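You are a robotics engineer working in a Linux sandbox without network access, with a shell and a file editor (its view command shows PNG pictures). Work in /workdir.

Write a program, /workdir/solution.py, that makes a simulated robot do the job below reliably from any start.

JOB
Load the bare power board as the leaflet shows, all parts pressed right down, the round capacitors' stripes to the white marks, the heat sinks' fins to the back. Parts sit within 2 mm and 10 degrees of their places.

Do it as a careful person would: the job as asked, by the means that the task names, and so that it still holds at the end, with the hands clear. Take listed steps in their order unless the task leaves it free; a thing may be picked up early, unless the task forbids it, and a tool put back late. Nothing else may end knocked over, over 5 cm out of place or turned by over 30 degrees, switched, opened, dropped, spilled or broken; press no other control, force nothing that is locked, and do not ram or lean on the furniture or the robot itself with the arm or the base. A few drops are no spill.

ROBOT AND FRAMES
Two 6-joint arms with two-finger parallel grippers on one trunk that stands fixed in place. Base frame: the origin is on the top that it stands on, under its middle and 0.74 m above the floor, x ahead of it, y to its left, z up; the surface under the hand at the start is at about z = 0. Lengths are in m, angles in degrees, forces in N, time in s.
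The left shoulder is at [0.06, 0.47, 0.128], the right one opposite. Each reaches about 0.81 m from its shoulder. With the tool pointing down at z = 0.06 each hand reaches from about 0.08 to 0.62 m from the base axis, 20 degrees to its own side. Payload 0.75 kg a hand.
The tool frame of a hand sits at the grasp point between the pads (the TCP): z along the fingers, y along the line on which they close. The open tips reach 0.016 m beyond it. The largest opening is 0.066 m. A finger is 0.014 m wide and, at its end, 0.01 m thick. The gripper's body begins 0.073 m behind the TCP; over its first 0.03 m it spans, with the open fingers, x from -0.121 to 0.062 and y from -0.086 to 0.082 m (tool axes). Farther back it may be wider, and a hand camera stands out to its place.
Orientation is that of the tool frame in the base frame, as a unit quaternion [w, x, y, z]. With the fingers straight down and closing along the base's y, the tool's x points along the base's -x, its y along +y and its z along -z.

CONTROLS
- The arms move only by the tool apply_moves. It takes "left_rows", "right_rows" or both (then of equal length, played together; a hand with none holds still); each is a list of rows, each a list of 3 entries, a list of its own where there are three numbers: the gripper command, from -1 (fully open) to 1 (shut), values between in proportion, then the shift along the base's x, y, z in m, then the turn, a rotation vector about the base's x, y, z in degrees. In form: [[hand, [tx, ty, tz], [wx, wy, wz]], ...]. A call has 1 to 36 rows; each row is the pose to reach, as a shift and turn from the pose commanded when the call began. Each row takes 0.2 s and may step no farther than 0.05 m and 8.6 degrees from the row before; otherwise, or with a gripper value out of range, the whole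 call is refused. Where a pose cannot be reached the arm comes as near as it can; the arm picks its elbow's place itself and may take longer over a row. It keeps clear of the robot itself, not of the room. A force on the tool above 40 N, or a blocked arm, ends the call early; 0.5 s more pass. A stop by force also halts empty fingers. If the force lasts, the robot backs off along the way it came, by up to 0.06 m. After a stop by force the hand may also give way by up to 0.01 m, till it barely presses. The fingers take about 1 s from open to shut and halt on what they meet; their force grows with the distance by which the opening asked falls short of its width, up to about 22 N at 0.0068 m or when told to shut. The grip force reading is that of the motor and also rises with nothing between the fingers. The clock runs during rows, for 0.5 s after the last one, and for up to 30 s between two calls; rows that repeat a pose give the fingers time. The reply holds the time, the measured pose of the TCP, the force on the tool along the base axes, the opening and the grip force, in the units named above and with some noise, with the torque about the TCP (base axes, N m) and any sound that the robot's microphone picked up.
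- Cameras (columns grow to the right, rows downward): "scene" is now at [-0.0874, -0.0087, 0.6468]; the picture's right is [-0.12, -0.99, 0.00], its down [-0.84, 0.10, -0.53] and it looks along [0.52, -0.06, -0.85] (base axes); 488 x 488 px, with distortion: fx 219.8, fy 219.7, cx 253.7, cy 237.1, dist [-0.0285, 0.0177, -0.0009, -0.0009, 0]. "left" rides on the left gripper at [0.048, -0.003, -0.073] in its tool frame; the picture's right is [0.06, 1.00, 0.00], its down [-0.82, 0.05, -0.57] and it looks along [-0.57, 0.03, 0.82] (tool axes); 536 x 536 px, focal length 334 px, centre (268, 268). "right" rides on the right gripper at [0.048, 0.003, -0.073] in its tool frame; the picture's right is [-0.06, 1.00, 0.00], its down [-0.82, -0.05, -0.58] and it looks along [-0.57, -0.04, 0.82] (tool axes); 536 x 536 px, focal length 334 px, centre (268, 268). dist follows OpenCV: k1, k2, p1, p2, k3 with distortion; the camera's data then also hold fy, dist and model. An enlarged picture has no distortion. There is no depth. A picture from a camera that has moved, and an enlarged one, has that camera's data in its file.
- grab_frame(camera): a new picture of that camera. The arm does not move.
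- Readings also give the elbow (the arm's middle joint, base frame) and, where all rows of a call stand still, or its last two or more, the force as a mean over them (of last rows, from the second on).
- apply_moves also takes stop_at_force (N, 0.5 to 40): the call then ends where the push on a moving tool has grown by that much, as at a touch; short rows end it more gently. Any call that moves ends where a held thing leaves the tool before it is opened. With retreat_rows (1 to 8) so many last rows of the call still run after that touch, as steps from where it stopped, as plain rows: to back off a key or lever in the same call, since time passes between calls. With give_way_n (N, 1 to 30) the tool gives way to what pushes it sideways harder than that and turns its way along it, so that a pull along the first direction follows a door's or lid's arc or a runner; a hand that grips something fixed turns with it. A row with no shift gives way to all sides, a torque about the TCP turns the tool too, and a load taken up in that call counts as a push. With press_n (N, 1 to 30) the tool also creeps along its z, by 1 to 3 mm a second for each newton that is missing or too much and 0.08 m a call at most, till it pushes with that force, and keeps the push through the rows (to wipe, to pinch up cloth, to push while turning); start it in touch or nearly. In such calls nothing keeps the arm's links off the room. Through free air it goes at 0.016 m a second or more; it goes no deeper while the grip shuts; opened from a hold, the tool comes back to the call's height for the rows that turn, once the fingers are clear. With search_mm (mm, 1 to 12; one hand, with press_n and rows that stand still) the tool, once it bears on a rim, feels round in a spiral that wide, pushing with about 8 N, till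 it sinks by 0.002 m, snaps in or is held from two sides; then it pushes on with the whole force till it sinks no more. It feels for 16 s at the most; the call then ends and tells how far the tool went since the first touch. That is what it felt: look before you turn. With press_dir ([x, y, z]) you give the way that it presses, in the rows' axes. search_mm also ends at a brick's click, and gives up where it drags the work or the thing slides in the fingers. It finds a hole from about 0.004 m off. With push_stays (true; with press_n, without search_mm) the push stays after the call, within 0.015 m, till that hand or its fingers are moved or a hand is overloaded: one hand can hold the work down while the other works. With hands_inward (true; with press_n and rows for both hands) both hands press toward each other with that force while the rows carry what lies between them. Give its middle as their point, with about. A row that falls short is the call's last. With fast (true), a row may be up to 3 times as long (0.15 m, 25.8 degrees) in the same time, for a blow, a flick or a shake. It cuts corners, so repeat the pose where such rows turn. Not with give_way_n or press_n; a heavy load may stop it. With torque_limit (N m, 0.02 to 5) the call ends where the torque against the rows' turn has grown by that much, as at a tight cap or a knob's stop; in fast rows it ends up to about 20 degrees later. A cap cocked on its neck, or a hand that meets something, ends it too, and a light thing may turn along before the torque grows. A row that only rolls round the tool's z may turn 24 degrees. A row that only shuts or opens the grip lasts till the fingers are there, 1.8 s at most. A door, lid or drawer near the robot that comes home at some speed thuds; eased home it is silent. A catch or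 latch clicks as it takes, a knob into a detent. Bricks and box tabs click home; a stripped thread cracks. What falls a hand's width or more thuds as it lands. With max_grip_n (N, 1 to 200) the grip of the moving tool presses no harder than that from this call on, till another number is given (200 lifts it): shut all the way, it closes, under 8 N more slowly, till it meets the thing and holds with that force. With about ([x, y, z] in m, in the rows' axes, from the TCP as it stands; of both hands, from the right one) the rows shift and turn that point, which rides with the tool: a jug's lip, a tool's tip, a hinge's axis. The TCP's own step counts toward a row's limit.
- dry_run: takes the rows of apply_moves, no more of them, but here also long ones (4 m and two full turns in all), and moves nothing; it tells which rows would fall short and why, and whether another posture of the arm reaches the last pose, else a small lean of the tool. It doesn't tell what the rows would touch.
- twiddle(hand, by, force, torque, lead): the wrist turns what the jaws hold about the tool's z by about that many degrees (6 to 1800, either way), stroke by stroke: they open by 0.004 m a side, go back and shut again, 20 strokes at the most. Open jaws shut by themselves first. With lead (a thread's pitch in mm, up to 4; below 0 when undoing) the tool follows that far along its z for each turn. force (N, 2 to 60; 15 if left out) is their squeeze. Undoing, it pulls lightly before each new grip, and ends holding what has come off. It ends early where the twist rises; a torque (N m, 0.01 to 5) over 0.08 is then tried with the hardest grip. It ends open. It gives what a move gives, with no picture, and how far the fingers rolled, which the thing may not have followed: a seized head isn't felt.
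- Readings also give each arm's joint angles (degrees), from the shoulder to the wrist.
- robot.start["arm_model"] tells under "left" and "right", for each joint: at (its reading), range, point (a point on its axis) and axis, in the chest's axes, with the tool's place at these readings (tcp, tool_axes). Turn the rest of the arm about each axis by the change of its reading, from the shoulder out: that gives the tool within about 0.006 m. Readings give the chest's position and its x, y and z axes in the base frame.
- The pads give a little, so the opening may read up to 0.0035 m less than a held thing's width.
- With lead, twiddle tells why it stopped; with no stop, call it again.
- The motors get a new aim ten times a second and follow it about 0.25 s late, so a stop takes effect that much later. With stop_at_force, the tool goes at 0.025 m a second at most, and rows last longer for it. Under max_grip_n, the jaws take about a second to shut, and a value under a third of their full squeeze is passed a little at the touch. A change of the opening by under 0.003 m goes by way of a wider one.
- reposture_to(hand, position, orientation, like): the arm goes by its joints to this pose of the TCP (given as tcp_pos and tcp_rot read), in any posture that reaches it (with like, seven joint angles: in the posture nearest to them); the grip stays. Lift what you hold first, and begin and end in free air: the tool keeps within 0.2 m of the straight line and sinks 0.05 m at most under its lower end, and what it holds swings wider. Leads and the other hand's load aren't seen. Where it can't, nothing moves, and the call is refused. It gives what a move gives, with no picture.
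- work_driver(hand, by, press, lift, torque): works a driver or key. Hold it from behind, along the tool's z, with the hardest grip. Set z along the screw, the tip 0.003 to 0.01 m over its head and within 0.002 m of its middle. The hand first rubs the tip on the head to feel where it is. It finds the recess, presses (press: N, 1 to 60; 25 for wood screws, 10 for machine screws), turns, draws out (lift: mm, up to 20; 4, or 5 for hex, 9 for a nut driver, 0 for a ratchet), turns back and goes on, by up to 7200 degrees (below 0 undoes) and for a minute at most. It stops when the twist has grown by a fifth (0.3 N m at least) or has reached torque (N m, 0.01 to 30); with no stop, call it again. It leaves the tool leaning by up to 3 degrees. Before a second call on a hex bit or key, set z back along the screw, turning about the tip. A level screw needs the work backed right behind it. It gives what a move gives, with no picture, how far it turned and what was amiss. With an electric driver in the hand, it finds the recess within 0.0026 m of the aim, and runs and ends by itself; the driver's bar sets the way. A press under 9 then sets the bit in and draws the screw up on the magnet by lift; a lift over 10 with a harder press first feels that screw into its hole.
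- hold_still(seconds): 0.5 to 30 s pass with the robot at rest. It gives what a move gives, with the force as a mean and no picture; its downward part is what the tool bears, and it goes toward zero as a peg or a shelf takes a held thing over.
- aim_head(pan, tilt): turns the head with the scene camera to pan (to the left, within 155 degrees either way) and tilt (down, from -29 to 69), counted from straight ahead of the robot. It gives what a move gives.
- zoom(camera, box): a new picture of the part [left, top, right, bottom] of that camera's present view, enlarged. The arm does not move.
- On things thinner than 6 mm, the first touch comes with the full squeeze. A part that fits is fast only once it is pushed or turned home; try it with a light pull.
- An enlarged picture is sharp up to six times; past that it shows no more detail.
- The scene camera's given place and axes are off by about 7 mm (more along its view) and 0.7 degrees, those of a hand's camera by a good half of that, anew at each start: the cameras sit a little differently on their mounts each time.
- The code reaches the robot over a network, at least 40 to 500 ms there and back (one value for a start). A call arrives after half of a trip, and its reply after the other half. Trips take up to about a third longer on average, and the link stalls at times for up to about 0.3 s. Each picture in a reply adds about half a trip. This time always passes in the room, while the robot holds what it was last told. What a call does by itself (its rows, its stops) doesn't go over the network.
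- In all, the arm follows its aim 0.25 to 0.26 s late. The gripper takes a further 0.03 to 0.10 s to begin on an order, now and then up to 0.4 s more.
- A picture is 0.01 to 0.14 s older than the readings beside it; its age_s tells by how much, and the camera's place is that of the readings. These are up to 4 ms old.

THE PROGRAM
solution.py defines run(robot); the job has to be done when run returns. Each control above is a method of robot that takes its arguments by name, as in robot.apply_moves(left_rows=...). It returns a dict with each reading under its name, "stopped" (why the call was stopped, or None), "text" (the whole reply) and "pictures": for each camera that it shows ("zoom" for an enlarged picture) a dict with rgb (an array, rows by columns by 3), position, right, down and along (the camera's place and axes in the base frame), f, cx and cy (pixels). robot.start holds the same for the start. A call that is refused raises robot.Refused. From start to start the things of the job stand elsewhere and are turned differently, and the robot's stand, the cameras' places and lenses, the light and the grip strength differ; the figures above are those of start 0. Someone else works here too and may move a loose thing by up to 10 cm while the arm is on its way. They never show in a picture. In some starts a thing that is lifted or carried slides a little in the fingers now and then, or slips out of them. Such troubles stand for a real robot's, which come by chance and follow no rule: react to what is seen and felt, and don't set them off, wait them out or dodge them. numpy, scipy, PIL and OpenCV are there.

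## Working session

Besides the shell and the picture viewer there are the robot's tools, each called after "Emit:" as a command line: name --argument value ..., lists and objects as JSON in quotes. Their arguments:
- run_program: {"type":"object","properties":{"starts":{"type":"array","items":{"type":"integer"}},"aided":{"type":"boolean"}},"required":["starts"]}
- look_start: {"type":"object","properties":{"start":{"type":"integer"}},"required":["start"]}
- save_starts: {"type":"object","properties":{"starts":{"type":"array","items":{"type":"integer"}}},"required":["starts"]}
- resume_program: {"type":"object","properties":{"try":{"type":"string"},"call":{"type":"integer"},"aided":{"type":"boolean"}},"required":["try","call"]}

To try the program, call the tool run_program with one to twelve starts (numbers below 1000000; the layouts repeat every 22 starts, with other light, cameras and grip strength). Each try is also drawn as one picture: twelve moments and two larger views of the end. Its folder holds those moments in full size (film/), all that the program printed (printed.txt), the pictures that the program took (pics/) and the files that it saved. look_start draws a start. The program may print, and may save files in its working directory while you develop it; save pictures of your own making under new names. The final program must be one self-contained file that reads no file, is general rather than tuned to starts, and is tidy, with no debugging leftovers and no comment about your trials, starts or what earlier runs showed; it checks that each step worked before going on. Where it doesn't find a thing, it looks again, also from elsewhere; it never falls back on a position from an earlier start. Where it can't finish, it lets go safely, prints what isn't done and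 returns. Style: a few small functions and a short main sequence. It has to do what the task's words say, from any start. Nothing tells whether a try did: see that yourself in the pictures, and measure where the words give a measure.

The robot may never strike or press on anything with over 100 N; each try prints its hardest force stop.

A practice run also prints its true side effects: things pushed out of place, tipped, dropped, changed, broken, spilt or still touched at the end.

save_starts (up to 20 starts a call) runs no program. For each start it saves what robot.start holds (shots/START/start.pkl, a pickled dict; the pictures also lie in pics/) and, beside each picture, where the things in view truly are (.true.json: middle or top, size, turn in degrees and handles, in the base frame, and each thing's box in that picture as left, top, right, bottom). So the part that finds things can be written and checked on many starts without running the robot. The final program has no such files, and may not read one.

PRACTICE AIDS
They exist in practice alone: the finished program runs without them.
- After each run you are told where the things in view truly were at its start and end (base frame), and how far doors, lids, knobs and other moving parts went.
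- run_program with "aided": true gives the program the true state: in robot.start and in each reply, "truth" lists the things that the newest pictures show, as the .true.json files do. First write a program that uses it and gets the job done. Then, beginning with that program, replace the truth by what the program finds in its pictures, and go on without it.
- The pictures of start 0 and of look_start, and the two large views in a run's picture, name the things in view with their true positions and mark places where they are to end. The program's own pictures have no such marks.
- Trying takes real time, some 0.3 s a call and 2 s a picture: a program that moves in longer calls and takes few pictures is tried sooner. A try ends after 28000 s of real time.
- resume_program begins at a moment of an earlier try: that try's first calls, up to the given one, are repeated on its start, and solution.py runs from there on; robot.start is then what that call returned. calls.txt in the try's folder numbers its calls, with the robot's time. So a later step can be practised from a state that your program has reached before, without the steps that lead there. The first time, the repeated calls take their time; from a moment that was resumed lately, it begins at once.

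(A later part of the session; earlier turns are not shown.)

```bash
cd /workdir && cat src/20_vision.py src/25_board.py
```

```text
# ---------------------------------------------------------------- fitting shapes to pictures

HUES = {"yellow": (50, 10, 0.45), "orange": (20, 9, 0.55), "copper": (22, 12, 0.4), "red": (2, 9, 0.47),
        "brown": (12, 14, 0.27), "blue": (224, 16, 0.36), "teal": (177, 14, 0.42), "green": (135, 20, 0.36),
        "foam": (348, 18, 0.17), "board": (32, 9, 0.5)}


def soft(x):
    return 0.5 + 0.5 * np.tanh(x)


def sample(image, pixels):
    """Values of an image at an array of (column, row) positions."""
    flat = pixels.astype(np.float32).reshape(len(pixels), -1, 2)
    return cv2.remap(image, flat, None, cv2.INTER_LINEAR).reshape(pixels.shape[:-1] + image.shape[2:])


def likeness(hsv, colour):
    """How well pixels agree with a named colour, from 0 to 1."""
    hue, saturation, value = np.moveaxis(hsv, -1, 0)
    if colour in HUES:
        middle, spread, least = HUES[colour]
        off = (hue - middle + 180) % 360 - 180
        return np.exp(-0.5 * (off / spread) ** 4) * soft((saturation - least) / 0.08)
    grey = soft((0.33 - saturation * np.minimum(1, value / 0.2)) / 0.06)
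    if colour == "black":
        return grey * soft((0.42 - value) / 0.1)
    if colour == "white":
        return grey * soft((value - 0.27) / 0.07)
    return grey if colour == "metal" else np.ones_like(hue)


def colour_gain(hsv, colour):
    """Evidence per mm2: a bright colour speaks for a shape, a grey can only speak against it."""
    return 0.1 * (likeness(hsv, colour) - (0.45 if colour in HUES else 1))


class View:
    """A picture with its camera's pose and the convex things known to block its sight."""

    def __init__(self, rgb, focal, centre, camera, screens=()):
        self.rgb, self.focal, self.centre = rgb, focal, np.array(centre)
        self.camera, self.screens = camera, list(screens)

    @property
    def eye(self):
        return self.camera[:3, 3]

    def project(self, points):
        local = (points - self.eye) @ self.camera[:3, :3]
        return self.centre + self.focal * local[..., :2] / np.maximum(local[..., 2:], 1e-3)

    def rays(self, pixels):
        flat = (np.asarray(pixels, float) - self.centre) / self.focal
        return unit(np.insert(flat, 2, 1, axis=-1) @ self.camera[:3, :3].T)

    def on_level(self, pixels, height):
        rays = self.rays(pixels)
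        return self.eye + rays * (height - self.eye[2]) / np.minimum(rays[..., 2:], -1e-3)

    def shows(self, points, margin=3):
        pixels = self.project(points)
        inside = ((pixels > margin) & (pixels < len(self.rgb) - 1 - margin)).all(-1)
        return inside & ~blocked(points, self.eye, self.screens) if self.screens else inside

    def flattened(self, image, frame, step, half):
        """An image of this view laid on the frame's x-y plane: a square of 2 half + 1 pixels about its origin."""
        lens = np.array([[self.focal, 0, self.centre[0]], [0, self.focal, self.centre[1]], [0, 0, 1]])
        grid = np.array([[step, 0, -step * half], [0, step, -step * half], [0, 0, 0], [0, 0, 1]])
        return cv2.warpPerspective(image, lens @ (inv(self.camera) @ frame @ grid)[:3], (2 * half + 1,) * 2,
                                   flags=cv2.INTER_LINEAR | cv2.WARP_INVERSE_MAP, borderMode=cv2.BORDER_REPLICATE)

    @property
    @lru_cache(maxsize=4)
    def hsv(self):
        return cv2.cvtColor(cv2.GaussianBlur(self.rgb.astype(np.float32) / 255, (0, 0), 1), cv2.COLOR_RGB2HSV)

    @property
    @lru_cache(maxsize=4)
    def slopes(self):
        """Column and row derivatives of log colour, scaled so that a step reads as its height."""
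        log = cv2.GaussianBlur(np.log(self.rgb.astype(np.float32) + 25), (0, 0), 1.1)
        return [cv2.Sobel(log, -1, *order, scale=0.25) for order in ((1, 0), (0, 1))]

    @property
    @lru_cache(maxsize=4)
    def paleness(self):
        return cv2.GaussianBlur(np.log(self.rgb[..., 2].astype(np.float32) + 25), (0, 0), 0.7)

    def contrast(self, pixels, normals):
        """Strength of the edges that run across the normals."""
        dx, dy = (sample(s, pixels) for s in self.slopes)
        nx, ny = normals[..., :1].astype(np.float32), normals[..., 1:].astype(np.float32)
        across, along = dx * nx + dy * ny, dx * ny - dy * nx
        return np.sqrt(np.maximum(np.einsum("...c,...c", across, across) - 3 * np.einsum("...c,...c", along, along), 0))


def support(contrast):
    return contrast ** 2 / (contrast ** 2 + 0.06 ** 2)


def probe(view, points, tangents, reach, steps=10):
    """Pixels on short lines across the given edges, the lines' directions in the picture and in space."""
    pixels = view.project(points)
    along = unit(view.project(points + 0.1 * tangents) - pixels)
    normals = along[:, ::-1] * (-1, 1)
    scale = view.focal / ((points - view.eye) @ view.camera[:3, 2])
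    offsets = np.linspace(-reach, reach, 2 * steps + 1)
    lines = pixels[:, None] + normals[:, None] * (scale[:, None] * offsets)[..., None]
    flat = (pixels - view.centre) / view.focal
    ways = np.c_[normals, -(normals * flat).sum(1)] @ view.camera[:3, :3].T
    return lines, normals, ways


def best_peak(profiles, reach, quality):
    """Offset and merit of the best peak of each profile, the nearer ones being preferred."""
    offsets = np.linspace(-reach, reach, profiles.shape[1])
    left, middle, right = profiles[:, :-2], profiles[:, 1:-1], profiles[:, 2:]
    merit = quality(middle) * ((middle >= left) & (middle > right)) * np.exp(-2 * (offsets[1:-1] / reach) ** 2)
    row, k = np.arange(len(profiles)), merit.argmax(1)
    bend = np.minimum((left - 2 * middle + right)[row, k], -1e-6)
    fine = np.clip(0.5 * (left - right)[row, k] / bend, -0.5, 0.5)
    return offsets[k + 1] + fine * (offsets[1] - offsets[0]), merit[row, k]


def solve_step(jacobian, offsets, weights, scale, stiffness, pull):
    """A robust Gauss-Newton step; the prior has the given stiffness and wants the step `pull`."""
    x = np.zeros(jacobian.shape[1])
    for _ in range(3):
        w = weights / (1 + ((offsets - jacobian @ x) / scale) ** 2)
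        x = np.linalg.solve(jacobian.T @ (jacobian * w[:, None]) + stiffness,
                            jacobian.T @ (w * offsets) + stiffness @ pull)
    return x


def shown_edges(shape, T, view):
    points, tangents, weights = shape.edges_from(apply(inv(T), view.eye))
    keep = view.shows(apply(T, points))
    return points[keep], tangents[keep], weights[keep]


def refine(shape, T, views, reaches=(2.5, 2, 1.5, 1, 0.7, 0.5), stiffness=np.diag([3, 3, 3, 0.02, 0.02, 0.02])):
    """Moves a pose until the shape's edges lie on those in the views."""
    start = T
    for count, reach in enumerate(reaches):
        if count % 2 == 0:
            edges = [shown_edges(shape, T, view) for view in views]
        middle, rows = apply(T, shape.middle), []
        for view, (points, tangents, weights) in zip(views, edges):
            if len(points):
                points = apply(T, points)
                lines, normals, ways = probe(view, points, tangents @ T[:3, :3].T, reach)
                offsets, merit = best_peak(shape.signal(view, lines, normals), reach,
                                           lambda c: support(c) * (0.6 + 0.4 * np.tanh(c / 0.4)))
                rows.append(np.c_[cross(points - middle, ways), ways, offsets, merit * weights])
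        if not rows:
            break
        rows = np.concatenate(rows)
        pull = np.r_[rotvec(start @ inv(T)), apply(start, shape.middle) - middle]
        x = solve_step(rows[:, :6], rows[:, 6], rows[:, 7], reach / 2.5, stiffness, pull)
        T = shift(x[3:]) @ turn(x[:3], middle) @ T
    return T


def edge_merit(shape, T, view, reach=0.55):
    """The shape's edge points that should show in a view, their weights and how clearly they do."""
    points, tangents, weights = shown_edges(shape, T, view)
    if not len(points):
        return points, weights, weights
    lines, normals, _ = probe(view, apply(T, points), tangents @ T[:3, :3].T, reach, 5)
    return points, weights, best_peak(shape.signal(view, lines, normals), reach, support)[1]


def judge(shape, T, views):
    """The evidence that the shape has this pose, and the share of its edges that are seen."""
    score, found, total = 0.0, 0.0, 1e-6
    for view in views:
        _, weights, merit = edge_merit(shape, T, view)
        score, found, total = score + weights @ (merit - 0.35), found + weights @ merit, total + weights.sum()
        points, areas, colours = shape.faces_from(apply(inv(T), view.eye))
        points = apply(T, points)
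        areas = areas * view.shows(points)
        column, row = view.project(points).round().astype(int).clip(0, len(view.rgb) - 1).T
        hsv = view.hsv[row, column]
        score += sum(areas[colours == k] @ colour_gain(hsv[colours == k], c) for k, c in enumerate(shape.colours))
    return score, found / total


@lru_cache(maxsize=None)
def templates(shape):
    """Sparse outlines and colours of a shape from all sides, for the coarse search."""
    def spread(weights, count):
        return np.searchsorted(np.cumsum(weights), (np.arange(count) + 0.5) / count * weights.sum())

    result = []
    for sight in directions(200):
        R, eye = facing(sight).T, shape.middle - 200 * sight
        points, tangents, weights = shape.edges_from(eye)
        spots, areas, colours = shape.faces_from(eye)
        i, j = spread(weights, 56), spread(areas, 20)
        local = (np.r_[points[i], spots[j]] - shape.middle) @ R.T
        flat = (local[:, 0] + 1j * local[:, 1]) / (1 + local[:, 2] / 200)
        heading = tangents[i] @ R.T
        result.append((R, flat, np.arctan2(heading[:, 0], -heading[:, 1]), colours[j], weights.sum(), areas.sum()))
    return [np.array(column) for column in zip(*result)]


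def evidence_maps(shape, view, frame, size):
    """Edge evidence in 12 directions, then colour evidence, on a 1 mm grid in the frame's x-y plane."""
    flat = View(view.flattened(view.rgb, frame, 0.2, 5 * size + 2), 1, (0, 0), frame)
    dx, dy = flat.slopes
    xx, yy, xy = (dx * dx).sum(-1), (dy * dy).sum(-1), (dx * dy).sum(-1)
    strength = support(np.sqrt(np.hypot(xx - yy, 2 * xy)) / 1.5)
    heading = np.arctan2(2 * xy, xx - yy)
    maps = []
    for angle in np.arange(12) * np.pi / 6:
        match = cv2.blur(strength * np.exp(4 * (np.cos(heading - angle) - 1)), (2, 2))
        near = cv2.dilate(match, np.ones((5, 5)))[2::5, 2::5]
        maps.append(0.5 * near + 0.5 * cv2.dilate(near, cv2.getStructuringElement(cv2.MORPH_CROSS, (3, 3))))
    maps += [colour_gain(flat.hsv[2::5, 2::5], colour) * 5 + 0.5 for colour in shape.colours]
    return (np.array(maps).clip(0, 1) * 255).astype(np.uint8)


def guesses(shape, view, place, slack, count):
    """The likeliest rough poses of a shape whose middle appears within slack of a place."""
    frame = pose(facing(unit(place - view.eye)), place)
    size = int(shape.radius * 1.1 + slack + 2)
    maps = evidence_maps(shape, view, frame, size)
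    windows = np.lib.stride_tricks.sliding_window_view(maps, (2 * slack + 1,) * 2, axis=(1, 2))
    rotations, flat, heading, colours, length, area = templates(shape)
    found = []
    for angle in np.arange(30) * np.pi / 15:
        at = flat * np.exp(1j * angle) + (size - slack) * (1 + 1j)
        layer = np.c_[np.round((heading + angle) / np.pi * 12).astype(int) % 12, colours + 12]
        values = windows[layer, at.imag.round().astype(int), at.real.round().astype(int)].reshape(*at.shape, -1)
        edge = values[:, :56].sum(1, dtype=np.uint16) / np.float32(56 * 255)
        tint = values[:, 56:].sum(1, dtype=np.uint16) / np.float32(20 * 255)
        score = (edge - 0.42) * length[:, None] + (tint - 0.5) / 5 * area[:, None]
        for k in np.argsort(-score.max(1))[:12]:
            row, column = divmod(score[k].argmax(), 2 * slack + 1)
            T = frame @ pose(spin(2, angle) @ rotations[k], (column - slack, row - slack, 0)) @ shift(-shape.middle)
            found.append((score[k].max(), T))
    return distinct(shape, found, count, 20 * DEG, 4)


def distinct(shape, scored, count, angle, distance):
    """The best poses of (score, pose) pairs, without near copies."""
    chosen = []
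    for _, T in sorted(scored, key=lambda pair: -pair[0]):
        if not any(np.sum(T[:3, :3] * (U @ twin)[:3, :3]) > 1 + 2 * np.cos(angle)
                   and norm(apply(T, shape.middle) - apply(U, shape.middle)) < distance
                   for U in chosen for twin in twins(shape)):
            chosen.append(T)
            if len(chosen) == count:
                break
    return chosen


@lru_cache(maxsize=None)
def twins(shape):
    """The turns that leave a shape looking the same."""
    if shape is SHAPES["fuse"]:
        return [turn(a * X) @ turn(b * Z) for a in np.arange(16) * np.pi / 8 for b in (0, np.pi)]
    one_way = ("heat sink", "output capacitor", "reservoir capacitor")
    return [np.eye(4)] + [turn(np.pi * Z)] * all(shape is not SHAPES[name] for name in one_way)


@lru_cache(maxsize=None)
def lookalikes(shape):
    """The turns that leave a shape's body in about the same space."""
    if shape in (SHAPES["output capacitor"], SHAPES["reservoir capacitor"]):
        turns = [spin(0, a) @ spin(2, b) for a in (0, np.pi) for b in np.arange(12) * np.pi / 6]
    else:
        turns = [R for R in Rotation.create_group("O").as_matrix() if abs(abs(R) @ shape.half - shape.half).max() < 3.6]
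    return distinct(shape, [(0, pose(R, shape.middle - R @ shape.middle)) for R in turns], 24, 0.1, 1)


Fit = namedtuple("Fit", "score share pose")


def best_fit(shape, starts, views, **options):
    poses = [refine(shape, T, views, **options) for T in starts]
    return max((Fit(*judge(shape, T, views), T) for T in poses), key=lambda fit: fit.score)


def locate(shape, views, place, slack=8):
    """The pose of a shape that lies near a place, whichever way up it is."""
    starts = [T for view in views for T in guesses(shape, view, place, slack, 16 // len(views))]
    fit = best_fit(shape, starts, views)
    return best_fit(shape, [fit.pose @ other for other in lookalikes(shape)], views)
# ---------------------------------------------------------------- the board

BOARD_TOP = 37.5
Slot = namedtuple("Slot", "name x y z", defaults=[0.0])
SLOTS = [Slot("fuse", -58, -69, 5.5), Slot("fuse cover", -58, -69),
         Slot("output header", 98, -69), Slot("mains header", -106, -69),
         Slot("bridge rectifier", -100, 64), Slot("relay", 2, -30),
         Slot("mains capacitor", -48, -30), Slot("mains capacitor", -2, -69),
         Slot("ring choke", 52, -30), Slot("line choke", -98, -30),
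         Slot("output capacitor", 60, 17), Slot("output capacitor", 100, 17), Slot("output capacitor", 100, -30),
         Slot("standby transformer", 45, -69), Slot("main transformer", 6, 17),
         Slot("heat sink", -37, 64), Slot("heat sink", 38, 64),
         Slot("reservoir capacitor", -100, 17), Slot("reservoir capacitor", -52, 17)]
CANS = ("output capacitor", "reservoir capacitor")
HOLDER = [box((-127, 127), (-100, 100), (-38, 0)),
          box((-146, -122), (-100, 100), (-38, 8)), box((122, 146), (-100, 100), (-38, 8))]


class Print:
    """The white outlines on the board, in the board's frame: x to its right, y to its back."""
    middle = np.zeros(3)

    def __init__(self):
        rows = []
        for slot in SLOTS[2:]:
            shape = SHAPES[slot.name]
            centre, (a, b) = np.r_[shape.middle[:2] + slot[1:3], 0], shape.half[:2] + 0.7
            if slot.name in CANS:
                angles = np.arange(85 * DEG, 275 * DEG, 2 / a)
                rows += [np.r_[centre + a * R[:, 0], R[:, 1]] for R in spin(2, angles)]
            else:
                for along, across, length, offset in ((X, Y, a, b), (Y, X, b, a)):
                    rows += [np.r_[centre + t * along + side * offset * across, along]
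                             for side in (-1, 1) for t in np.linspace(2 - length, length - 2, int(length))]
        self.points, self.tangents = np.hsplit(np.array(rows), 2)

    def edges_from(self, eye):
        return self.points, self.tangents, np.full(len(self.points), 2.0)

    @staticmethod
    def signal(view, lines, normals):
        """How much paler each pixel is than both its sides."""
        side = normals[:, None] * max(2.0, view.focal / (view.eye[2] - BOARD_TOP) * 0.9)
        flanks = np.maximum(sample(view.paleness, lines + side), sample(view.paleness, lines - side))
        return np.maximum(sample(view.paleness, lines) - flanks, 0)


PRINT = Print()
LOOSE = np.diag([1, 1, 1, 1e-3, 1e-3, 1e-3])
LEVEL = np.diag([1e9, 1e9, 1, 0.01, 0.01, 1e6])


def fit_print(T, view, reaches, stiffness):
    T = refine(PRINT, T, [view], reaches, stiffness)
    _, weights, merit = edge_merit(PRINT, T, view, 0.8)
    return Fit(weights @ (merit - 0.3), weights @ merit / (weights.sum() + 1), T)


def search_print(view, centre, span, headings):
    """The board's pose, sought within a span about a centre and at the given headings."""
    frame = shift((*centre[:2], BOARD_TOP))
    flat = cv2.morphologyEx(view.flattened(view.paleness, frame, 0.5, 2 * span + 300), cv2.MORPH_TOPHAT, np.ones((7, 7)))
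    hsv = view.flattened(view.hsv, frame, 2, span // 2 + 75)
    lines = cv2.resize(support(flat / 3), hsv.shape[:2], interpolation=cv2.INTER_AREA)
    lines *= cv2.blur(likeness(hsv, "board"), (7, 7)) + 0.1
    lines = cv2.GaussianBlur(lines, (0, 0), 1) - cv2.GaussianBlur(lines, (0, 0), 4)
    peaks = []
    for heading, scale in product(headings, (0.93, 1, 1.07)):
        template = np.zeros((150, 150), np.float32)
        column, row, _ = (PRINT.points @ spin(2, heading).T * scale / 2 + 75).round().astype(int).clip(0, 149).T
        np.add.at(template, (row, column), 1)
        _, score, _, place = cv2.minMaxLoc(cv2.matchTemplate(lines, template, cv2.TM_CCORR))
        middle = np.r_[centre[:2] + 2 * np.array(place) - span, BOARD_TOP]
        peaks.append((score, pose(spin(2, heading), view.eye + (middle - view.eye) / scale)))
    fits = [fit_print(T, view, (8, 8, 6, 5, 4, 3, 2, 1.5, 1, 1), LOOSE)
            for _, T in sorted(peaks, key=lambda peak: -peak[0])[:4]]
    return max(fits, key=lambda fit: fit.score)
```

```bash
cd /workdir && cat src/30_arm.py src/35_rig.py
```

```text
# ---------------------------------------------------------------- one arm

SHOULDERS = {"left": (60, 470, 128.35), "right": (60, -470, 128.35)}
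UPPER_ARM, FOREARM, HAND = np.array([59.55, 0, 300]), 300.0, 200.0
LOWEST = np.array([-165, -95, 10, -165, 14, -165]) * DEG
HIGHEST = np.array([165, 66, 170, 165, 121, 165]) * DEG
GIVE = np.array([0.14, 0.13, 0.13, 1.0, 0.9, 1.0]) * DEG / 1000
FRICTION = np.array([0.1, 0.75, 0.4, 0.15, 0.2, 0.15]) * DEG
TIP, WIDEST = 16.0, 66.0


def chain(q):
    """The poses of upper arm, forearm and tool, from the shoulder."""
    waist = spin(2, q[..., 0])
    upper = waist @ spin(1, q[..., 1])
    fore = waist @ spin(1, q[..., 1] + q[..., 2] - np.pi / 2)
    tool = fore @ spin(0, q[..., 3]) @ spin(1, q[..., 4]) @ spin(0, q[..., 5]) @ spin(1, np.pi / 2)
    elbow = upper @ UPPER_ARM
    return pose(upper), pose(fore, elbow), pose(tool, elbow + FOREARM * fore[..., 0] + HAND * tool[..., 2])


def angles_for(T):
    """Joint angles for tool poses given from the shoulder."""
    wrist, upper = T[..., :3, 3] - HAND * T[..., :3, 2], norm(UPPER_ARM)
    reach, crook = norm(wrist, axis=-1), np.arctan2(UPPER_ARM[0], UPPER_ARM[2])
    waist = np.arctan2(wrist[..., 1], wrist[..., 0])
    raised = np.arccos(np.clip((upper ** 2 + reach ** 2 - FOREARM ** 2) / (2 * upper * reach), -1, 1))
    shoulder = np.arccos(wrist[..., 2] / reach) - raised - crook
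    elbow = np.arccos(np.clip((reach ** 2 - upper ** 2 - FOREARM ** 2) / (2 * upper * FOREARM), -1, 1)) + crook
    fore = spin(2, waist) @ spin(1, shoulder + elbow - np.pi / 2)
    N = np.swapaxes(fore, -1, -2) @ T[..., :3, :3] @ spin(1, -np.pi / 2)
    return np.stack([waist, shoulder, elbow, np.arctan2(N[..., 1, 0], -N[..., 2, 0]),
                     np.arccos(np.clip(N[..., 0, 0], -1, 1)), np.arctan2(N[..., 0, 1], N[..., 0, 2])], -1)


def leeway(q):
    """How far joint angles are from their limits; the elbow keeps clear of the stretched arm."""
    return np.minimum(q - LOWEST - [0, 0, 22 * DEG, 0, 0, 0], HIGHEST - q).min(-1)


def give(q, push=np.zeros(3)):
    """How far the joints' aims must lead them to bear the arm's weight and a push of the tool (N)."""
    def energy(angles):
        _, fore, tool = chain(angles)
        weights = 8.8 * fore[..., 2, 3] + 3.7 * apply(fore, FOREARM * X)[..., 2]
        return weights + 9.3 * apply(tool, (-15, 0, -125))[..., 2] + tool[..., :3, 3] @ push

    return GIVE * (energy(q[..., None, :] + 1e-5 * np.eye(6)) - energy(q[..., None, :])) / 1e-5


def finger_ring(side, width, depth):
    """The corners of a finger's cross-section at a distance from its tip."""
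    inner, outer = width / 2 + 0.1 * depth, width / 2 + 1.7 + 0.48 * min(depth, 70)
    back, front = -5.4 - 0.356 * min(depth, 70), 5.4 + 0.287 * min(depth, 70)
    return np.array([(x, side * y, TIP - depth) for x, y in
                     ((back, inner), (front, inner), (front, outer), (back, outer))])


@lru_cache(maxsize=None)
def fingers(width):
    return [Solid(np.concatenate([finger_ring(side, width, d) for d in (0, 70, 89)])) for side in (-1, 1)]


PALM = [box((-22, 22), (-86, 86), (-103, -73)), box((-40, 40), (-40, 40), (-225, -100)),
        box((20, 72), (-18, 18), (-110, -64)), box((-122, -20), (-32, 32), (-158, -86))]
PALM_POINTS = np.concatenate([
    list(product(*[np.linspace(a, b, int((b - a) / 35) + 2) for a, b in zip(s.corners.min(0), s.corners.max(0))]))
    for s in PALM])
LIMBS = [box((-40, 75), (-45, 45), (0, 330)), box((-35, 300), (-35, 35), (-35, 35))]
LIMB_POINTS = [np.array(list(product((-40, 75), (-45, 45), np.linspace(130, 330, 5)))),
               np.array(list(product(np.linspace(-35, 300, 8), (-35, 35), (-35, 35))))]


@lru_cache(maxsize=None)
def hand_points(width):
    """Points on the outside of a hand with this opening, closest together at the finger tips."""
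    rings = np.array([finger_ring(side, width, d) for side in (-1, 1)
                      for d in (0, 3, 6, 10, 14, 19, 25, 32, 40, 50, 60, 72)])
    between = [rings[:, a] * t + rings[:, b] * (1 - t) for a, b, t in
               ((0, 1, 0.5), (2, 3, 1 / 3), (2, 3, 2 / 3), (1, 2, 0.5), (3, 0, 0.5))]
    return np.concatenate([rings.reshape(-1, 3), *between, PALM_POINTS])


def hand_solids(width):
    return fingers(width) + PALM


def camera_pose(picture):
    axes = Rotation.from_matrix(np.stack([picture[k] for k in ("right", "down", "along")], 1))
    return pose(axes.as_matrix(), 1000 * picture["position"])


class Arm:
    """What is known of an arm: its readings, its commanded pose, its errors and what it holds."""

    def __init__(self, name, start):
        self.name, self.shoulder = name, shift(SHOULDERS[name])
        self.read(start)
        self.given_mount = inv(self.nominal(self.q)) @ camera_pose(start["pictures"][name])
        self.set_errors(np.zeros(18))
        self.aim, self.lag = self.nominal(self.q + 0.6 * give(self.q)), np.zeros(6)
        self.opening, self.load = WIDEST, None

    def read(self, reply):
        angles = np.delete(reply[f"{self.name}_joint angles"], 2) * DEG
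        T = self.nominal(angles * (-1, 1, 1, -1, 1, -1) if self.name == "left" else angles)
        T[:3, 3] = 1000 * np.array(reply[f"{self.name}_tcp_pos"])
        self.q = self.nominal_angles(T)
        self.width = 1000 * reply[f"{self.name}_gripper_width"]
        self.force = np.array(reply[f"{self.name}_contact_force"])

    def set_errors(self, errors):
        """Six joint offsets, then small moves of the camera's mount and of the arm's foot."""
        self.errors, self.offsets = errors, errors[:6]
        self.mount = self.given_mount @ nudge(errors[6:12])
        self.foot = self.shoulder @ nudge(errors[12:])

    def nominal(self, q):
        return self.shoulder @ chain(q)[2]

    def nominal_angles(self, T):
        return angles_for(inv(self.shoulder) @ T)

    def tool(self, q=None):
        """Where the tool truly is at these joint readings."""
        return self.foot @ chain((self.q if q is None else q) + self.offsets)[2]

    def solve(self, T):
        return angles_for(inv(self.foot) @ T) - self.offsets

    @property
    def gap(self):
        return round(self.width if self.load else self.opening)

    def points(self, q):
        """Points on the outside of the arm and its load."""
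        upper, fore, tool = (self.foot @ T for T in chain(q + self.offsets))
        load = [apply(tool @ self.load.pose, self.load.shape.hull.corners)] if self.load else []
        return np.concatenate([apply(upper, LIMB_POINTS[0]), apply(fore, LIMB_POINTS[1]),
                               apply(tool, hand_points(self.gap)), *load], -2)

    def solids(self, q=None, with_load=True):
        upper, fore, tool = (self.foot @ T for T in chain((self.q if q is None else q) + self.offsets))
        load = [self.load.shape.hull.at(tool @ self.load.pose)] if self.load and with_load else []
        return [LIMBS[0].at(upper), LIMBS[1].at(fore), *[s.at(tool) for s in hand_solids(self.gap)], *load]

    def rows_along(self, path, push=np.zeros(3), fine=False):
        """Commanded poses that lead the joints along a path, against weight and friction."""
        ahead = np.diff(path, axis=0, prepend=[self.q])
        lags, lag = [], self.lag
        for step in ahead:
            lag = np.where(abs(step) > 0.08 * DEG, np.sign(step) * FRICTION, lag)
            lags.append(lag)
        aims = path + give(path, push) + lags
        if fine:
            aims += self.nominal_angles(self.aim) - (self.q + give(self.q) + self.lag)
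        return self.nominal(aims), lag
# ---------------------------------------------------------------- moving and looking

FIXTURES = [box((-2000, 2000), (-2000, 2000), (-500, 0)), box((-60, 60), (-60, 60), (0, 70)),
            box((-120, 30), (-30, 30), (0, 900)),
            *[box((-160, 165), (y - 105, y + 105), (0, 30)) for y in (-470, 470)],
            *[box((-10, 130), (y - 70, y + 70), (0, 165)) for y in (-470, 470)]]
DOWNWARD = spin(1, np.pi)


def spaced(arm, waypoints):
    """Joint angles along waypoints in equal steps of about one row each."""
    corners = np.array([arm.q, *waypoints])
    fine = np.concatenate([np.linspace(a, b, 25) for a, b in zip(corners, corners[1:])])
    T = arm.nominal(fine)
    steps = np.maximum(norm(np.diff(T[:, :3, 3], axis=0), axis=1) / 40, norm(rotvec(T[1:] @ inv(T[:-1])), axis=1) / (7 * DEG))
    return fine, np.r_[0, np.cumsum(np.maximum(steps, abs(np.diff(fine, axis=0)).max(1) / (12 * DEG)))]


def eased(count):
    """Shares of a way at each row, starting and ending gently."""
    speeds = np.minimum(1, np.minimum(np.arange(1, count + 1), np.arange(count, 0, -1)) / 2.5)
    return np.cumsum(speeds) / speeds.sum()


class Rig:
    """The robot's two arms and cameras."""

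    def __init__(self, robot):
        self.robot = robot
        self.arms = [Arm(name, robot.start) for name in SHOULDERS]
        self.heard = ""

    def other(self, arm):
        return self.arms[arm is self.arms[0]]

    def send(self, poses, **options):
        """One call that plays commanded poses; tells whether it ran to its end."""
        rows = {f"{arm.name}_rows": [[1 - 2 * arm.opening / WIDEST, ((T[:3, 3] - arm.aim[:3, 3]) / 1000).tolist(),
                                      (rotvec(T @ inv(arm.aim)) / DEG).tolist()] for T in Ts]
                for arm, Ts in poses.items()}
        reply = self.robot.apply_moves(**rows, **options)
        self.heard += reply["text"]
        for arm in self.arms:
            arm.read(reply)
        for arm, Ts in poses.items():
            arm.aim = arm.nominal(arm.q + give(arm.q)) if reply["stopped"] else Ts[-1]
        if reply["stopped"]:
            print("stopped:", reply["stopped"])
        return not reply["stopped"]

    def play(self, poses, **options):
        """Plays commanded poses, with more rows put in where a step is too long."""
        tracks = [np.array([arm.aim, *Ts]) for arm, Ts in poses.items()]
        rows = []
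        for a, b in zip(np.stack(tracks, 1), np.stack(tracks, 1)[1:]):
            spins, shifts = rotvec(b @ inv(a)), (b - a)[:, :3, 3]
            count = int(max(norm(spins, axis=1).max() / (8.5 * DEG), norm(shifts, axis=1).max() / 49)) + 1
            rows += [pose(Rotation.from_rotvec(spins * t).as_matrix() @ a[:, :3, :3], a[:, :3, 3] + shifts * t)
                     for t in np.arange(1, count + 1) / count]
        for chunk in np.array_split(np.array(rows), (len(rows) + 35) // 36):
            if not self.send(dict(zip(poses, np.swapaxes(chunk, 0, 1))), **options):
                raise Trouble("a move was stopped")

    def follow(self, routes, slow=1.0):
        """Leads arms through their joint waypoints together."""
        ways = {arm: spaced(arm, waypoints) for arm, waypoints in routes.items()}
        shares = eased(int(slow * max(length[-1] for _, length in ways.values()) + 2.5))
        poses, starts = {}, {arm: arm.q for arm in routes}
        for arm, (fine, length) in ways.items():
            path = np.stack([np.interp(shares * length[-1], length, column) for column in fine.T], 1)
            poses[arm], arm.lag = arm.rows_along(path)
        self.play(poses)
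        for arm in routes:
            if abs(arm.q - starts[arm]).min() > 2 * DEG:
                aim = arm.nominal_angles(arm.aim)
                arm.aim = arm.nominal(aim + 0.4 * (arm.q + give(arm.q) + arm.lag - aim))
            if norm(arm.tool()[:3, 3] - arm.tool(routes[arm][-1])[:3, 3]) > 25:
                raise Trouble(f"the {arm.name} arm did not arrive")

    def step(self, arm, T, push=np.zeros(3), pace=12.0):
        """A short straight move of the tool, reckoned from where it is."""
        here, before, aim = arm.tool(), arm.q, arm.nominal_angles(arm.aim)
        spin_by, shift_by = rotvec(T @ inv(here)), (T - here)[:3, 3]
        count = int(max(norm(shift_by) / pace, norm(spin_by) / (4 * DEG))) + 1
        line = [shift(shift_by * t) @ turn(spin_by * t, here[:3, 3]) @ here for t in np.arange(1, count + 1) / count]
        poses, _ = arm.rows_along(arm.solve(np.array(line)), push, fine=True)
        self.play({arm: poses})
        moved, asked = arm.q - before, arm.nominal_angles(arm.aim) - aim
        arm.lag = np.where((abs(moved) > 0.1 * DEG) & (moved * asked > 0), np.sign(moved) * FRICTION,
                           np.clip(arm.lag + asked, -FRICTION, FRICTION))

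    def settle(self, arm, T, within=0.8, tries=5, point=TIP * Z):
        """Steps until a point of the tool is near its place in the given pose."""
        for _ in range(tries):
            if norm(apply(arm.tool(), point) - apply(T, point)) < within:
                break
            self.step(arm, T)

    def grip(self, arm, opening):
        arm.opening = float(np.clip(opening, 0, WIDEST))
        self.play({arm: [arm.aim] * 2})

    def look(self, arm, at=None, span=70.0):
        """A picture of the arm's camera; about a point, it is enlarged to show a span of mm."""
        if at is None:
            picture = self.robot.grab_frame(camera=arm.name)["pictures"][arm.name]
            given = camera_pose(picture)
        else:
            whole = self.robot.start["pictures"][arm.name]
            size, local = len(whole["rgb"]), apply(inv(arm.tool() @ arm.mount), at)
            half = np.clip(whole["f"] * span / local[2], size / 6, size - 2) / 2
            centre = np.clip(whole["f"] * local[:2] / local[2] + size / 2, half, size - half)
            picture = self.robot.zoom(camera=arm.name, box=np.r_[centre - half, centre + half].tolist())
            picture = picture["pictures"]["zoom"]
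            given = camera_pose(picture)
        arm.q = arm.nominal_angles(given @ inv(arm.given_mount))
        screens = [s.at(arm.tool()) for s in fingers(round(arm.width))] + self.other(arm).solids(with_load=False)
        return View(picture["rgb"], picture["f"], (picture["cx"] - 0.5, picture["cy"] - 0.5),
                    arm.tool() @ arm.mount, screens)


def free_along(arm, waypoints, solids, margin):
    """Whether the way keeps its margin, or as much of it as its two ends have."""
    fine, length = spaced(arm, waypoints)
    at = np.linspace(0, length[-1], int(length[-1] * 2.5) + 3)
    path = np.stack([np.interp(at, length, column) for column in fine.T], 1)
    room = clearance(arm.points(path), solids, margin + 1).min(1)
    needed = np.minimum(margin, np.minimum(room[0] + 4 * at, room[-1] + 4 * at[::-1]) - 1)
    return (room >= needed).all()


def route(arm, goal, solids, margin=18):
    """Joint waypoints to a goal, by way of raised or drawn-in poses if the direct way is not free."""
    def detours(q):
        T = arm.tool(q)
        back = -T[:3, 2]
        moves = [60 * Z, 50 * back, 130 * Z, 60 * back + 80 * Z, 200 * Z]
        options = [arm.solve(shift(move) @ T) for move in moves]
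        options += [q + np.array([0, -a, b, 0, 0, 0]) * DEG for a, b in ((12, 0), (25, 5), (40, 30))]
        return [[]] + [[v] for v in options if leeway(v) > -5 * DEG and abs(v - q).max() < 60 * DEG]

    middle = [[], [np.r_[(arm.q[0] + goal[0]) / 2, -25 * DEG, 90 * DEG, (arm.q[3:] + goal[3:]) / 2]]]
    ways = [a + m + b + [goal] for m in middle for a in detours(arm.q) for b in detours(goal)]
    ways.sort(key=lambda way: norm(np.diff([arm.q, *way], axis=0) * (3, 3, 2, 1, 1, 1), axis=1).sum())
    for way in ways:
        if free_along(arm, way, solids, margin):
            return way
    return None


def effort(arm, q):
    """About how many seconds the way to these joint angles takes."""
    return norm((q - arm.q) * (2.2, 2.2, 1.5, 1.3, 1.3, 1.3), axis=-1)


def viewpoints(arm, target, distances, sights, solids, margin=15):
    """Free joint angles from which the camera sees a target above its fingers, and their lines of sight."""
    cameras = np.array([pose(facing(sight), target - distance * sight) for distance in distances for sight in sights])
    rolls = pose(spin(2, np.arange(12) * np.pi / 6) @ spin(0, -8 * DEG))
    cameras = (cameras[:, None] @ rolls).reshape(-1, 4, 4)
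    q = arm.solve(cameras @ inv(arm.mount))
    good = np.flatnonzero(leeway(q) > 0)
    good = good[clearance(arm.points(q[good]), solids, margin + 1).min(1, initial=99) > margin]
    return q[good], unit(target - cameras[good, :3, 3])


def downward_sights(steepest, count=200):
    return np.array([-Z] + [s for s in directions(count) if -s[2] > np.cos(steepest * DEG)])


def travel(rig, goals, solids):
    """Brings arms to joint angles by free ways: together if they stay apart, else one after the other."""
    ways = {arm: route(arm, q, solids + rig.other(arm).solids()) for arm, q in goals.items()}
    if None not in ways.values() and (len(ways) == 1 or stay_apart(ways)):
        return rig.follow(ways)
    for arm in sorted(goals, key=lambda arm: ways[arm] is None):
        way = route(arm, goals[arm], solids + rig.other(arm).solids())
        if way is None:
            raise Trouble(f"no free way for the {arm.name} arm")
        rig.follow({arm: way})


def stay_apart(ways):
    paths = []
    for arm, waypoints in ways.items():
        fine, length = spaced(arm, waypoints)
        paths.append(fine[np.searchsorted(length, np.linspace(0, length[-1], 20)).clip(0, len(fine) - 1)])
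    first, second = ways
    return all(clearance(first.points(a), second.solids(b)).min() > 15 for a, b in zip(*paths))


def resting(arm):
    side = np.sign(arm.shoulder[1, 3])
    return arm.solve(pose(spin(2, -side * 20 * DEG) @ DOWNWARD, (290, side * 420, 210)))


def park(rig, arm, solids):
    if effort(arm, resting(arm)) > 0.3:
        travel(rig, {arm: resting(arm)}, solids)


def visit(rig, arm, target, distances, sights, solids):
    """A whole picture from the handiest of the given viewpoints."""
    options, _ = viewpoints(arm, target, distances, sights, solids + rig.other(arm).solids())
    if not len(options):
        raise Trouble("no viewpoint is in reach")
    travel(rig, {arm: options[(effort(arm, options) + abs(options[:, [3, 5]]).sum(1)).argmin()]}, solids)
    return rig.look(arm)
```

```bash
cd /workdir && cat src/40_calibrate.py src/45_survey.py src/90_main.py dev/lib.py dev/build.py dev/fake.py
```

```text
# ---------------------------------------------------------------- calibrating on the board's print

ERROR_SPREAD = np.r_[np.array([0.7, 0.7, 0.7, 3, 3, 3, 0.4, 0.4, 0.4]) * DEG, 4, 4, 4,
                     np.array([0.3, 0.3, 0.05]) * DEG, 5, 5, 4]
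Sighting = namedtuple("Sighting", "arm q points rays")


def board_pose(x, y, heading):
    return pose(spin(2, heading), (x, y, BOARD_TOP))


def heading_of(T):
    return np.arctan2(T[1, 0], T[0, 0])


def sighting(arm, view, fit):
    points, _, merit = edge_merit(PRINT, fit.pose, view, 0.8)
    points = points[merit > 0.5]
    points = points[::len(points) // 16 + 1]
    return Sighting(arm, arm.q, points, unit(apply(inv(view.camera) @ fit.pose, points)))


def fit_errors(arms, sightings, board):
    """Sets the arms' errors to agree with the sightings; gives the board's pose and each one's misfit."""
    def misfits(x):
        for arm, errors in zip(arms, x[3:].reshape(2, -1)):
            arm.set_errors(errors * ERROR_SPREAD)
        T = board_pose(x[0], x[1], x[2] / 100)
        return [(unit(apply(inv(s.arm.tool(s.q) @ s.arm.mount) @ T, s.points)) - s.rays) / 0.003 for s in sightings]

    start = np.r_[board[:2, 3], 100 * heading_of(board), *[arm.errors / ERROR_SPREAD for arm in arms]]
    x = least_squares(lambda x: np.r_[np.concatenate(misfits(x)).ravel(), x[3:]], start, method="lm").x
    return board_pose(x[0], x[1], x[2] / 100), [norm(m, axis=1).mean() for m in misfits(x)]


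def varied(candidates, taken, count, start):
    """Joint angles that differ most from each other, in a short order."""
    weights, chosen = np.array([2, 2, 2, 1.3, 1.6, 0.6]), []
    for _ in range(count):
        chosen.append(candidates[cdist(candidates * weights, (taken + chosen) * weights).min(1).argmax()])
    tours = np.array([[start, *order] for order in permutations(chosen)])
    return list(tours[norm(np.diff(tours, axis=1), axis=2).sum(1).argmin(), 1:])


def find_board(rig, solids):
    """The board's rough pose, from overhead views of one hand or else the other."""
    for arm, y in zip(rig.arms * 2, (60, -60, 220, -220)):
        park(rig, rig.other(arm), solids)
        view = visit(rig, arm, np.array([340, y, 0]), (340, 300), downward_sights(20), solids)
        fit = search_print(view, np.array([340, y]), 220, np.arange(90) * 4 * DEG)
        if fit.score > 150 and fit.share > 0.5:
            return board_pose(*fit.pose[:2, 3], heading_of(fit.pose))
    raise Trouble("the board was not found")


def calibrate(rig, solids):
    """Learns both arms' errors from varied views of the board; gives the board's pose."""
    board, sightings = find_board(rig, solids), []
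    for arm in rig.arms:
        other = rig.other(arm)
        park(rig, other, solids)
        around = solids + other.solids()
        spots = [apply(board, (x, 0, 0)) for x in (-50, 50)]
        options = np.concatenate([viewpoints(arm, spot, (170, 240), downward_sights(42), around, 25)[0] for spot in spots])
        options = options[(abs(options[:, 3]) < 75 * DEG) & (abs(options[:, 5]) < 110 * DEG)]
        for q in varied(options, [options.mean(0)], 7, arm.q):
            travel(rig, {arm: q}, solids)
            view = rig.look(arm)
            fit = search_print(view, board[:2, 3], 44, heading_of(board) + np.arange(-9, 10, 3) * DEG)
            if fit.score > 150 and fit.share > 0.55:
                sightings.append(sighting(arm, view, fit))
                board, misfits = fit_errors(rig.arms, sightings, board)
    print("misfits", np.round(misfits, 2), board[:3, 3], heading_of(board) / DEG, *[(a.errors / ERROR_SPREAD).round(1) for a in rig.arms], sep="\n")
    if min(sum(s.arm is arm for s in sightings) for arm in rig.arms) < 5 or max(misfits) > 2.5:
        raise Trouble("the views of the board disagree")
    return board
# ---------------------------------------------------------------- finding the loose parts

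GROUND = 12.0
MAP_STEP, MAP_HALF = 1.5, 160


def standing_out(flat):
    """How much each pixel differs from what runs on for longer than any part in some direction."""
    log = (np.log(cv2.GaussianBlur(flat, (0, 0), 0.7) + np.float32(25)) * 100 - 320).clip(0, 255).astype(np.uint8)
    opened, closed = np.zeros_like(log), np.full_like(log, 255)
    for angle in np.arange(16) * np.pi / 16:
        end = np.round(25 * spin(2, angle)[:2, 0]).astype(int)
        line = cv2.line(np.zeros((51, 51), np.uint8), tuple(25 - end), tuple(25 + end), 1)
        opened = np.maximum(opened, cv2.morphologyEx(log, cv2.MORPH_OPEN, line))
        closed = np.minimum(closed, cv2.morphologyEx(log, cv2.MORPH_CLOSE, line))
    return np.maximum(log - opened.astype(np.float32), closed - log.astype(np.float32)).max(-1) / 100


def map_points(centre):
    ticks = np.arange(-MAP_HALF, MAP_HALF + 1) * MAP_STEP
    return np.stack([*np.meshgrid(ticks + centre[0], ticks + centre[1]), np.full((len(ticks),) * 2, GROUND)], -1)


def spots_in(view, centre, reach):
    """Places within reach (x, y) of a centre where something small stands out, the clearest first."""
    points = map_points(centre)
    marks = standing_out(view.flattened(view.rgb, shift((*centre[:2], GROUND)), MAP_STEP, MAP_HALF))
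    marks = cv2.GaussianBlur(soft((marks - 0.2) / 0.08), (0, 0), 4)
    peaks = (marks == cv2.dilate(marks, np.ones((13, 13)))) & (marks > 0.2)
    peaks &= (abs(points[..., :2] - centre[:2]) < reach).all(-1)
    spots = points[peaks][np.argsort(-marks[peaks])]
    return spots[view.shows(spots, 10)] if len(spots) else spots
def run(robot):
    rig = Rig(robot)
    solids = FIXTURES + [box((60, 900), (-900, 900), (0, 75)), Solid(np.array([(x, y, z) for y in (-450, 450) for x, z in ((465, 0), (620, 330), (900, 330), (900, 0))], float))]
    board = calibrate(rig, solids)
    log = []
    for arm in rig.arms[::-1]:
        park(rig, rig.other(arm), solids)
        side = np.sign(arm.shoulder[1, 3])
        for x, y in ((220, 120), (470, 120), (470, 360), (470, 590), (240, 360)):
            c = np.array([x, side * y, GROUND])
            try:
                view = visit(rig, arm, c, (320,), downward_sights(22), solids)
            except Trouble as e:
                print(x, y, e); continue
            spots = spots_in(view, c, (145, 135))
            spots = spots[clearance(spots + 20 * Z, [s.at(board) for s in HOLDER]) > 0]
            zooms = []
            for spot in spots:
                if spot[0] < board[0, 3] + 200 + 100 * (abs(spot[1] - board[1, 3]) > 200) and not any(norm(spot - s) < 22 for s, _ in zooms) and len(zooms) < 12:
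                    zooms.append((spot, rig.look(arm, spot, 100)))
            log.append((c, view, spots, zooms))
    import pickle
    pk = lambda v: (v.rgb, v.focal, v.centre, v.camera, [(s.corners, s.planes) for s in v.screens])
    pickle.dump((board, [(c, pk(v), s, [(p, pk(z)) for p, z in zs]) for c, v, s, zs in log]), open("survey.pkl", "wb"))
import glob,os
os.environ.setdefault('OPENBLAS_NUM_THREADS','1')
for _f in sorted(glob.glob('/workdir/src/*.py')):
    exec(compile(open(_f).read(),_f,'exec'),globals())
import pickle,time,sys,json
np.set_printoptions(precision=2,suppress=True,linewidth=170)
from mont import mont
def draw(view,items,text=''):
    im=view.rgb[...,::-1].copy()
    for shape,T in items:
        p,t,w=shown_edges(shape,T,view)
        for q,ww in zip(view.project(apply(T,p)),w):
            cv2.circle(im,(int(q[0]*16),int(q[1]*16)),16,(0,255,0) if ww>0.45 else (255,0,255),-1,cv2.LINE_AA,4)
    cv2.putText(im,text,(5,22),0,0.7,(0,0,255),2)
    return im
def rawview(p):
    return View(p['rgb'],p['f'],(p['cx']-.5,p['cy']-.5),pose(cv2.Rodrigues(cv2.Rodrigues(np.stack([p['right'],p['down'],p['along']],1))[0])[0],p['position']*1e3))
def unpack(t): return View(t[0],t[1],t[2],t[3],[Solid(*s) for s in t[4]])
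def truth(s):
    T=[]
    for f in glob.glob(f'/workdir/shots/{s%22}/pics/*.true.json'):
        d=json.load(open(f)); d=d if isinstance(d,list) else d.get('things',d)
        for t in d:
            if not any(u['name']==t['name'] and u['centre']==t['centre'] for u in T): T.append(t)
    return [dict(t,name=t['name'].replace('ceramic ',''),c=np.array(t['centre'])*1e3) for t in T]
import glob,sys
fs=sorted(glob.glob('/workdir/src/*.py'))
txt='\n\n'.join(open(f).read() for f in fs)
for extra in sys.argv[1:]: txt+='\n\n'+open(extra).read()
compile(txt,'solution.py','exec')
open('/workdir/solution.py','w').write(txt); print(len(txt.splitlines()),'lines')
"""kinematics-only stand-in robot for smoke tests"""
from lib import *
class Fake:
    class Refused(Exception): pass
    def __init__(s,n=1):
        s.start=pickle.load(open(f'/workdir/shots/{n}/start.pkl','rb')); s.arms={h:Arm(h,s.start) for h in SHOULDERS}; s.t=0; s.w={h:66 for h in SHOULDERS}
    def reply(s):
        r={'stopped':None,'text':'','time':s.t}
        for h,a in s.arms.items():
            q=a.q/DEG*((-1,1,1,-1,1,-1) if h=='left' else 1)
            r.update({h+'_joint angles':np.insert(q,2,0),h+'_tcp_pos':a.nominal(a.q)[:3,3]/1e3,h+'_gripper_width':s.w[h]/1e3,h+'_contact_force':[0,0,0]})
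        return r
    def apply_moves(s,**k):
        for h,a in s.arms.items():
            rows=k.get(h+'_rows')
            if rows is None: continue
            assert len(rows)<=36; prev=a.aim; n=len(rows)
            for g,t,w in rows:
                T=pose(Rotation.from_rotvec(w,degrees=True).as_matrix()@a.aim[:3,:3],a.aim[:3,3]+np.array(t)*1e3)
                assert norm(T[:3,3]-prev[:3,3])<50 and norm(rotvec(T@inv(prev)))<8.6*DEG; prev=T
                q=a.nominal_angles(T); d=q-give(q)-a.q; a.q=a.q+d-np.clip(d,-FRICTION,FRICTION)
            a.aim=T; s.w[h]=(1-g)*33
        s.t+=0.2*n+0.7; return s.reply()
    def grab_frame(s,camera):
        a=s.arms[camera]; C=a.nominal(a.q)@a.given_mount; p=dict(s.start['pictures'][camera]); src=rawview(p)
        if not hasattr(s,'src'): s.src=rawview(s.start['pictures']['left'])
        v=View(None,p['f'],(267.5,267.5),C); px=np.stack(np.meshgrid(np.arange(536),np.arange(536)),-1)
        p.update(position=C[:3,3]/1e3,right=C[:3,0],down=C[:3,1],along=C[:3,2],rgb=sample(s.src.rgb,s.src.project(v.on_level(px,37.5))))
        return {'pictures':{camera:p}}
    def zoom(s,camera,box): return {'pictures':{'zoom':s.grab_frame(camera)['pictures'][camera]}}
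if __name__=='__main__':
    os.chdir('/tmp'); r=Fake(8); t=time.time(); run(r); print(r.t,time.time()-t)
```

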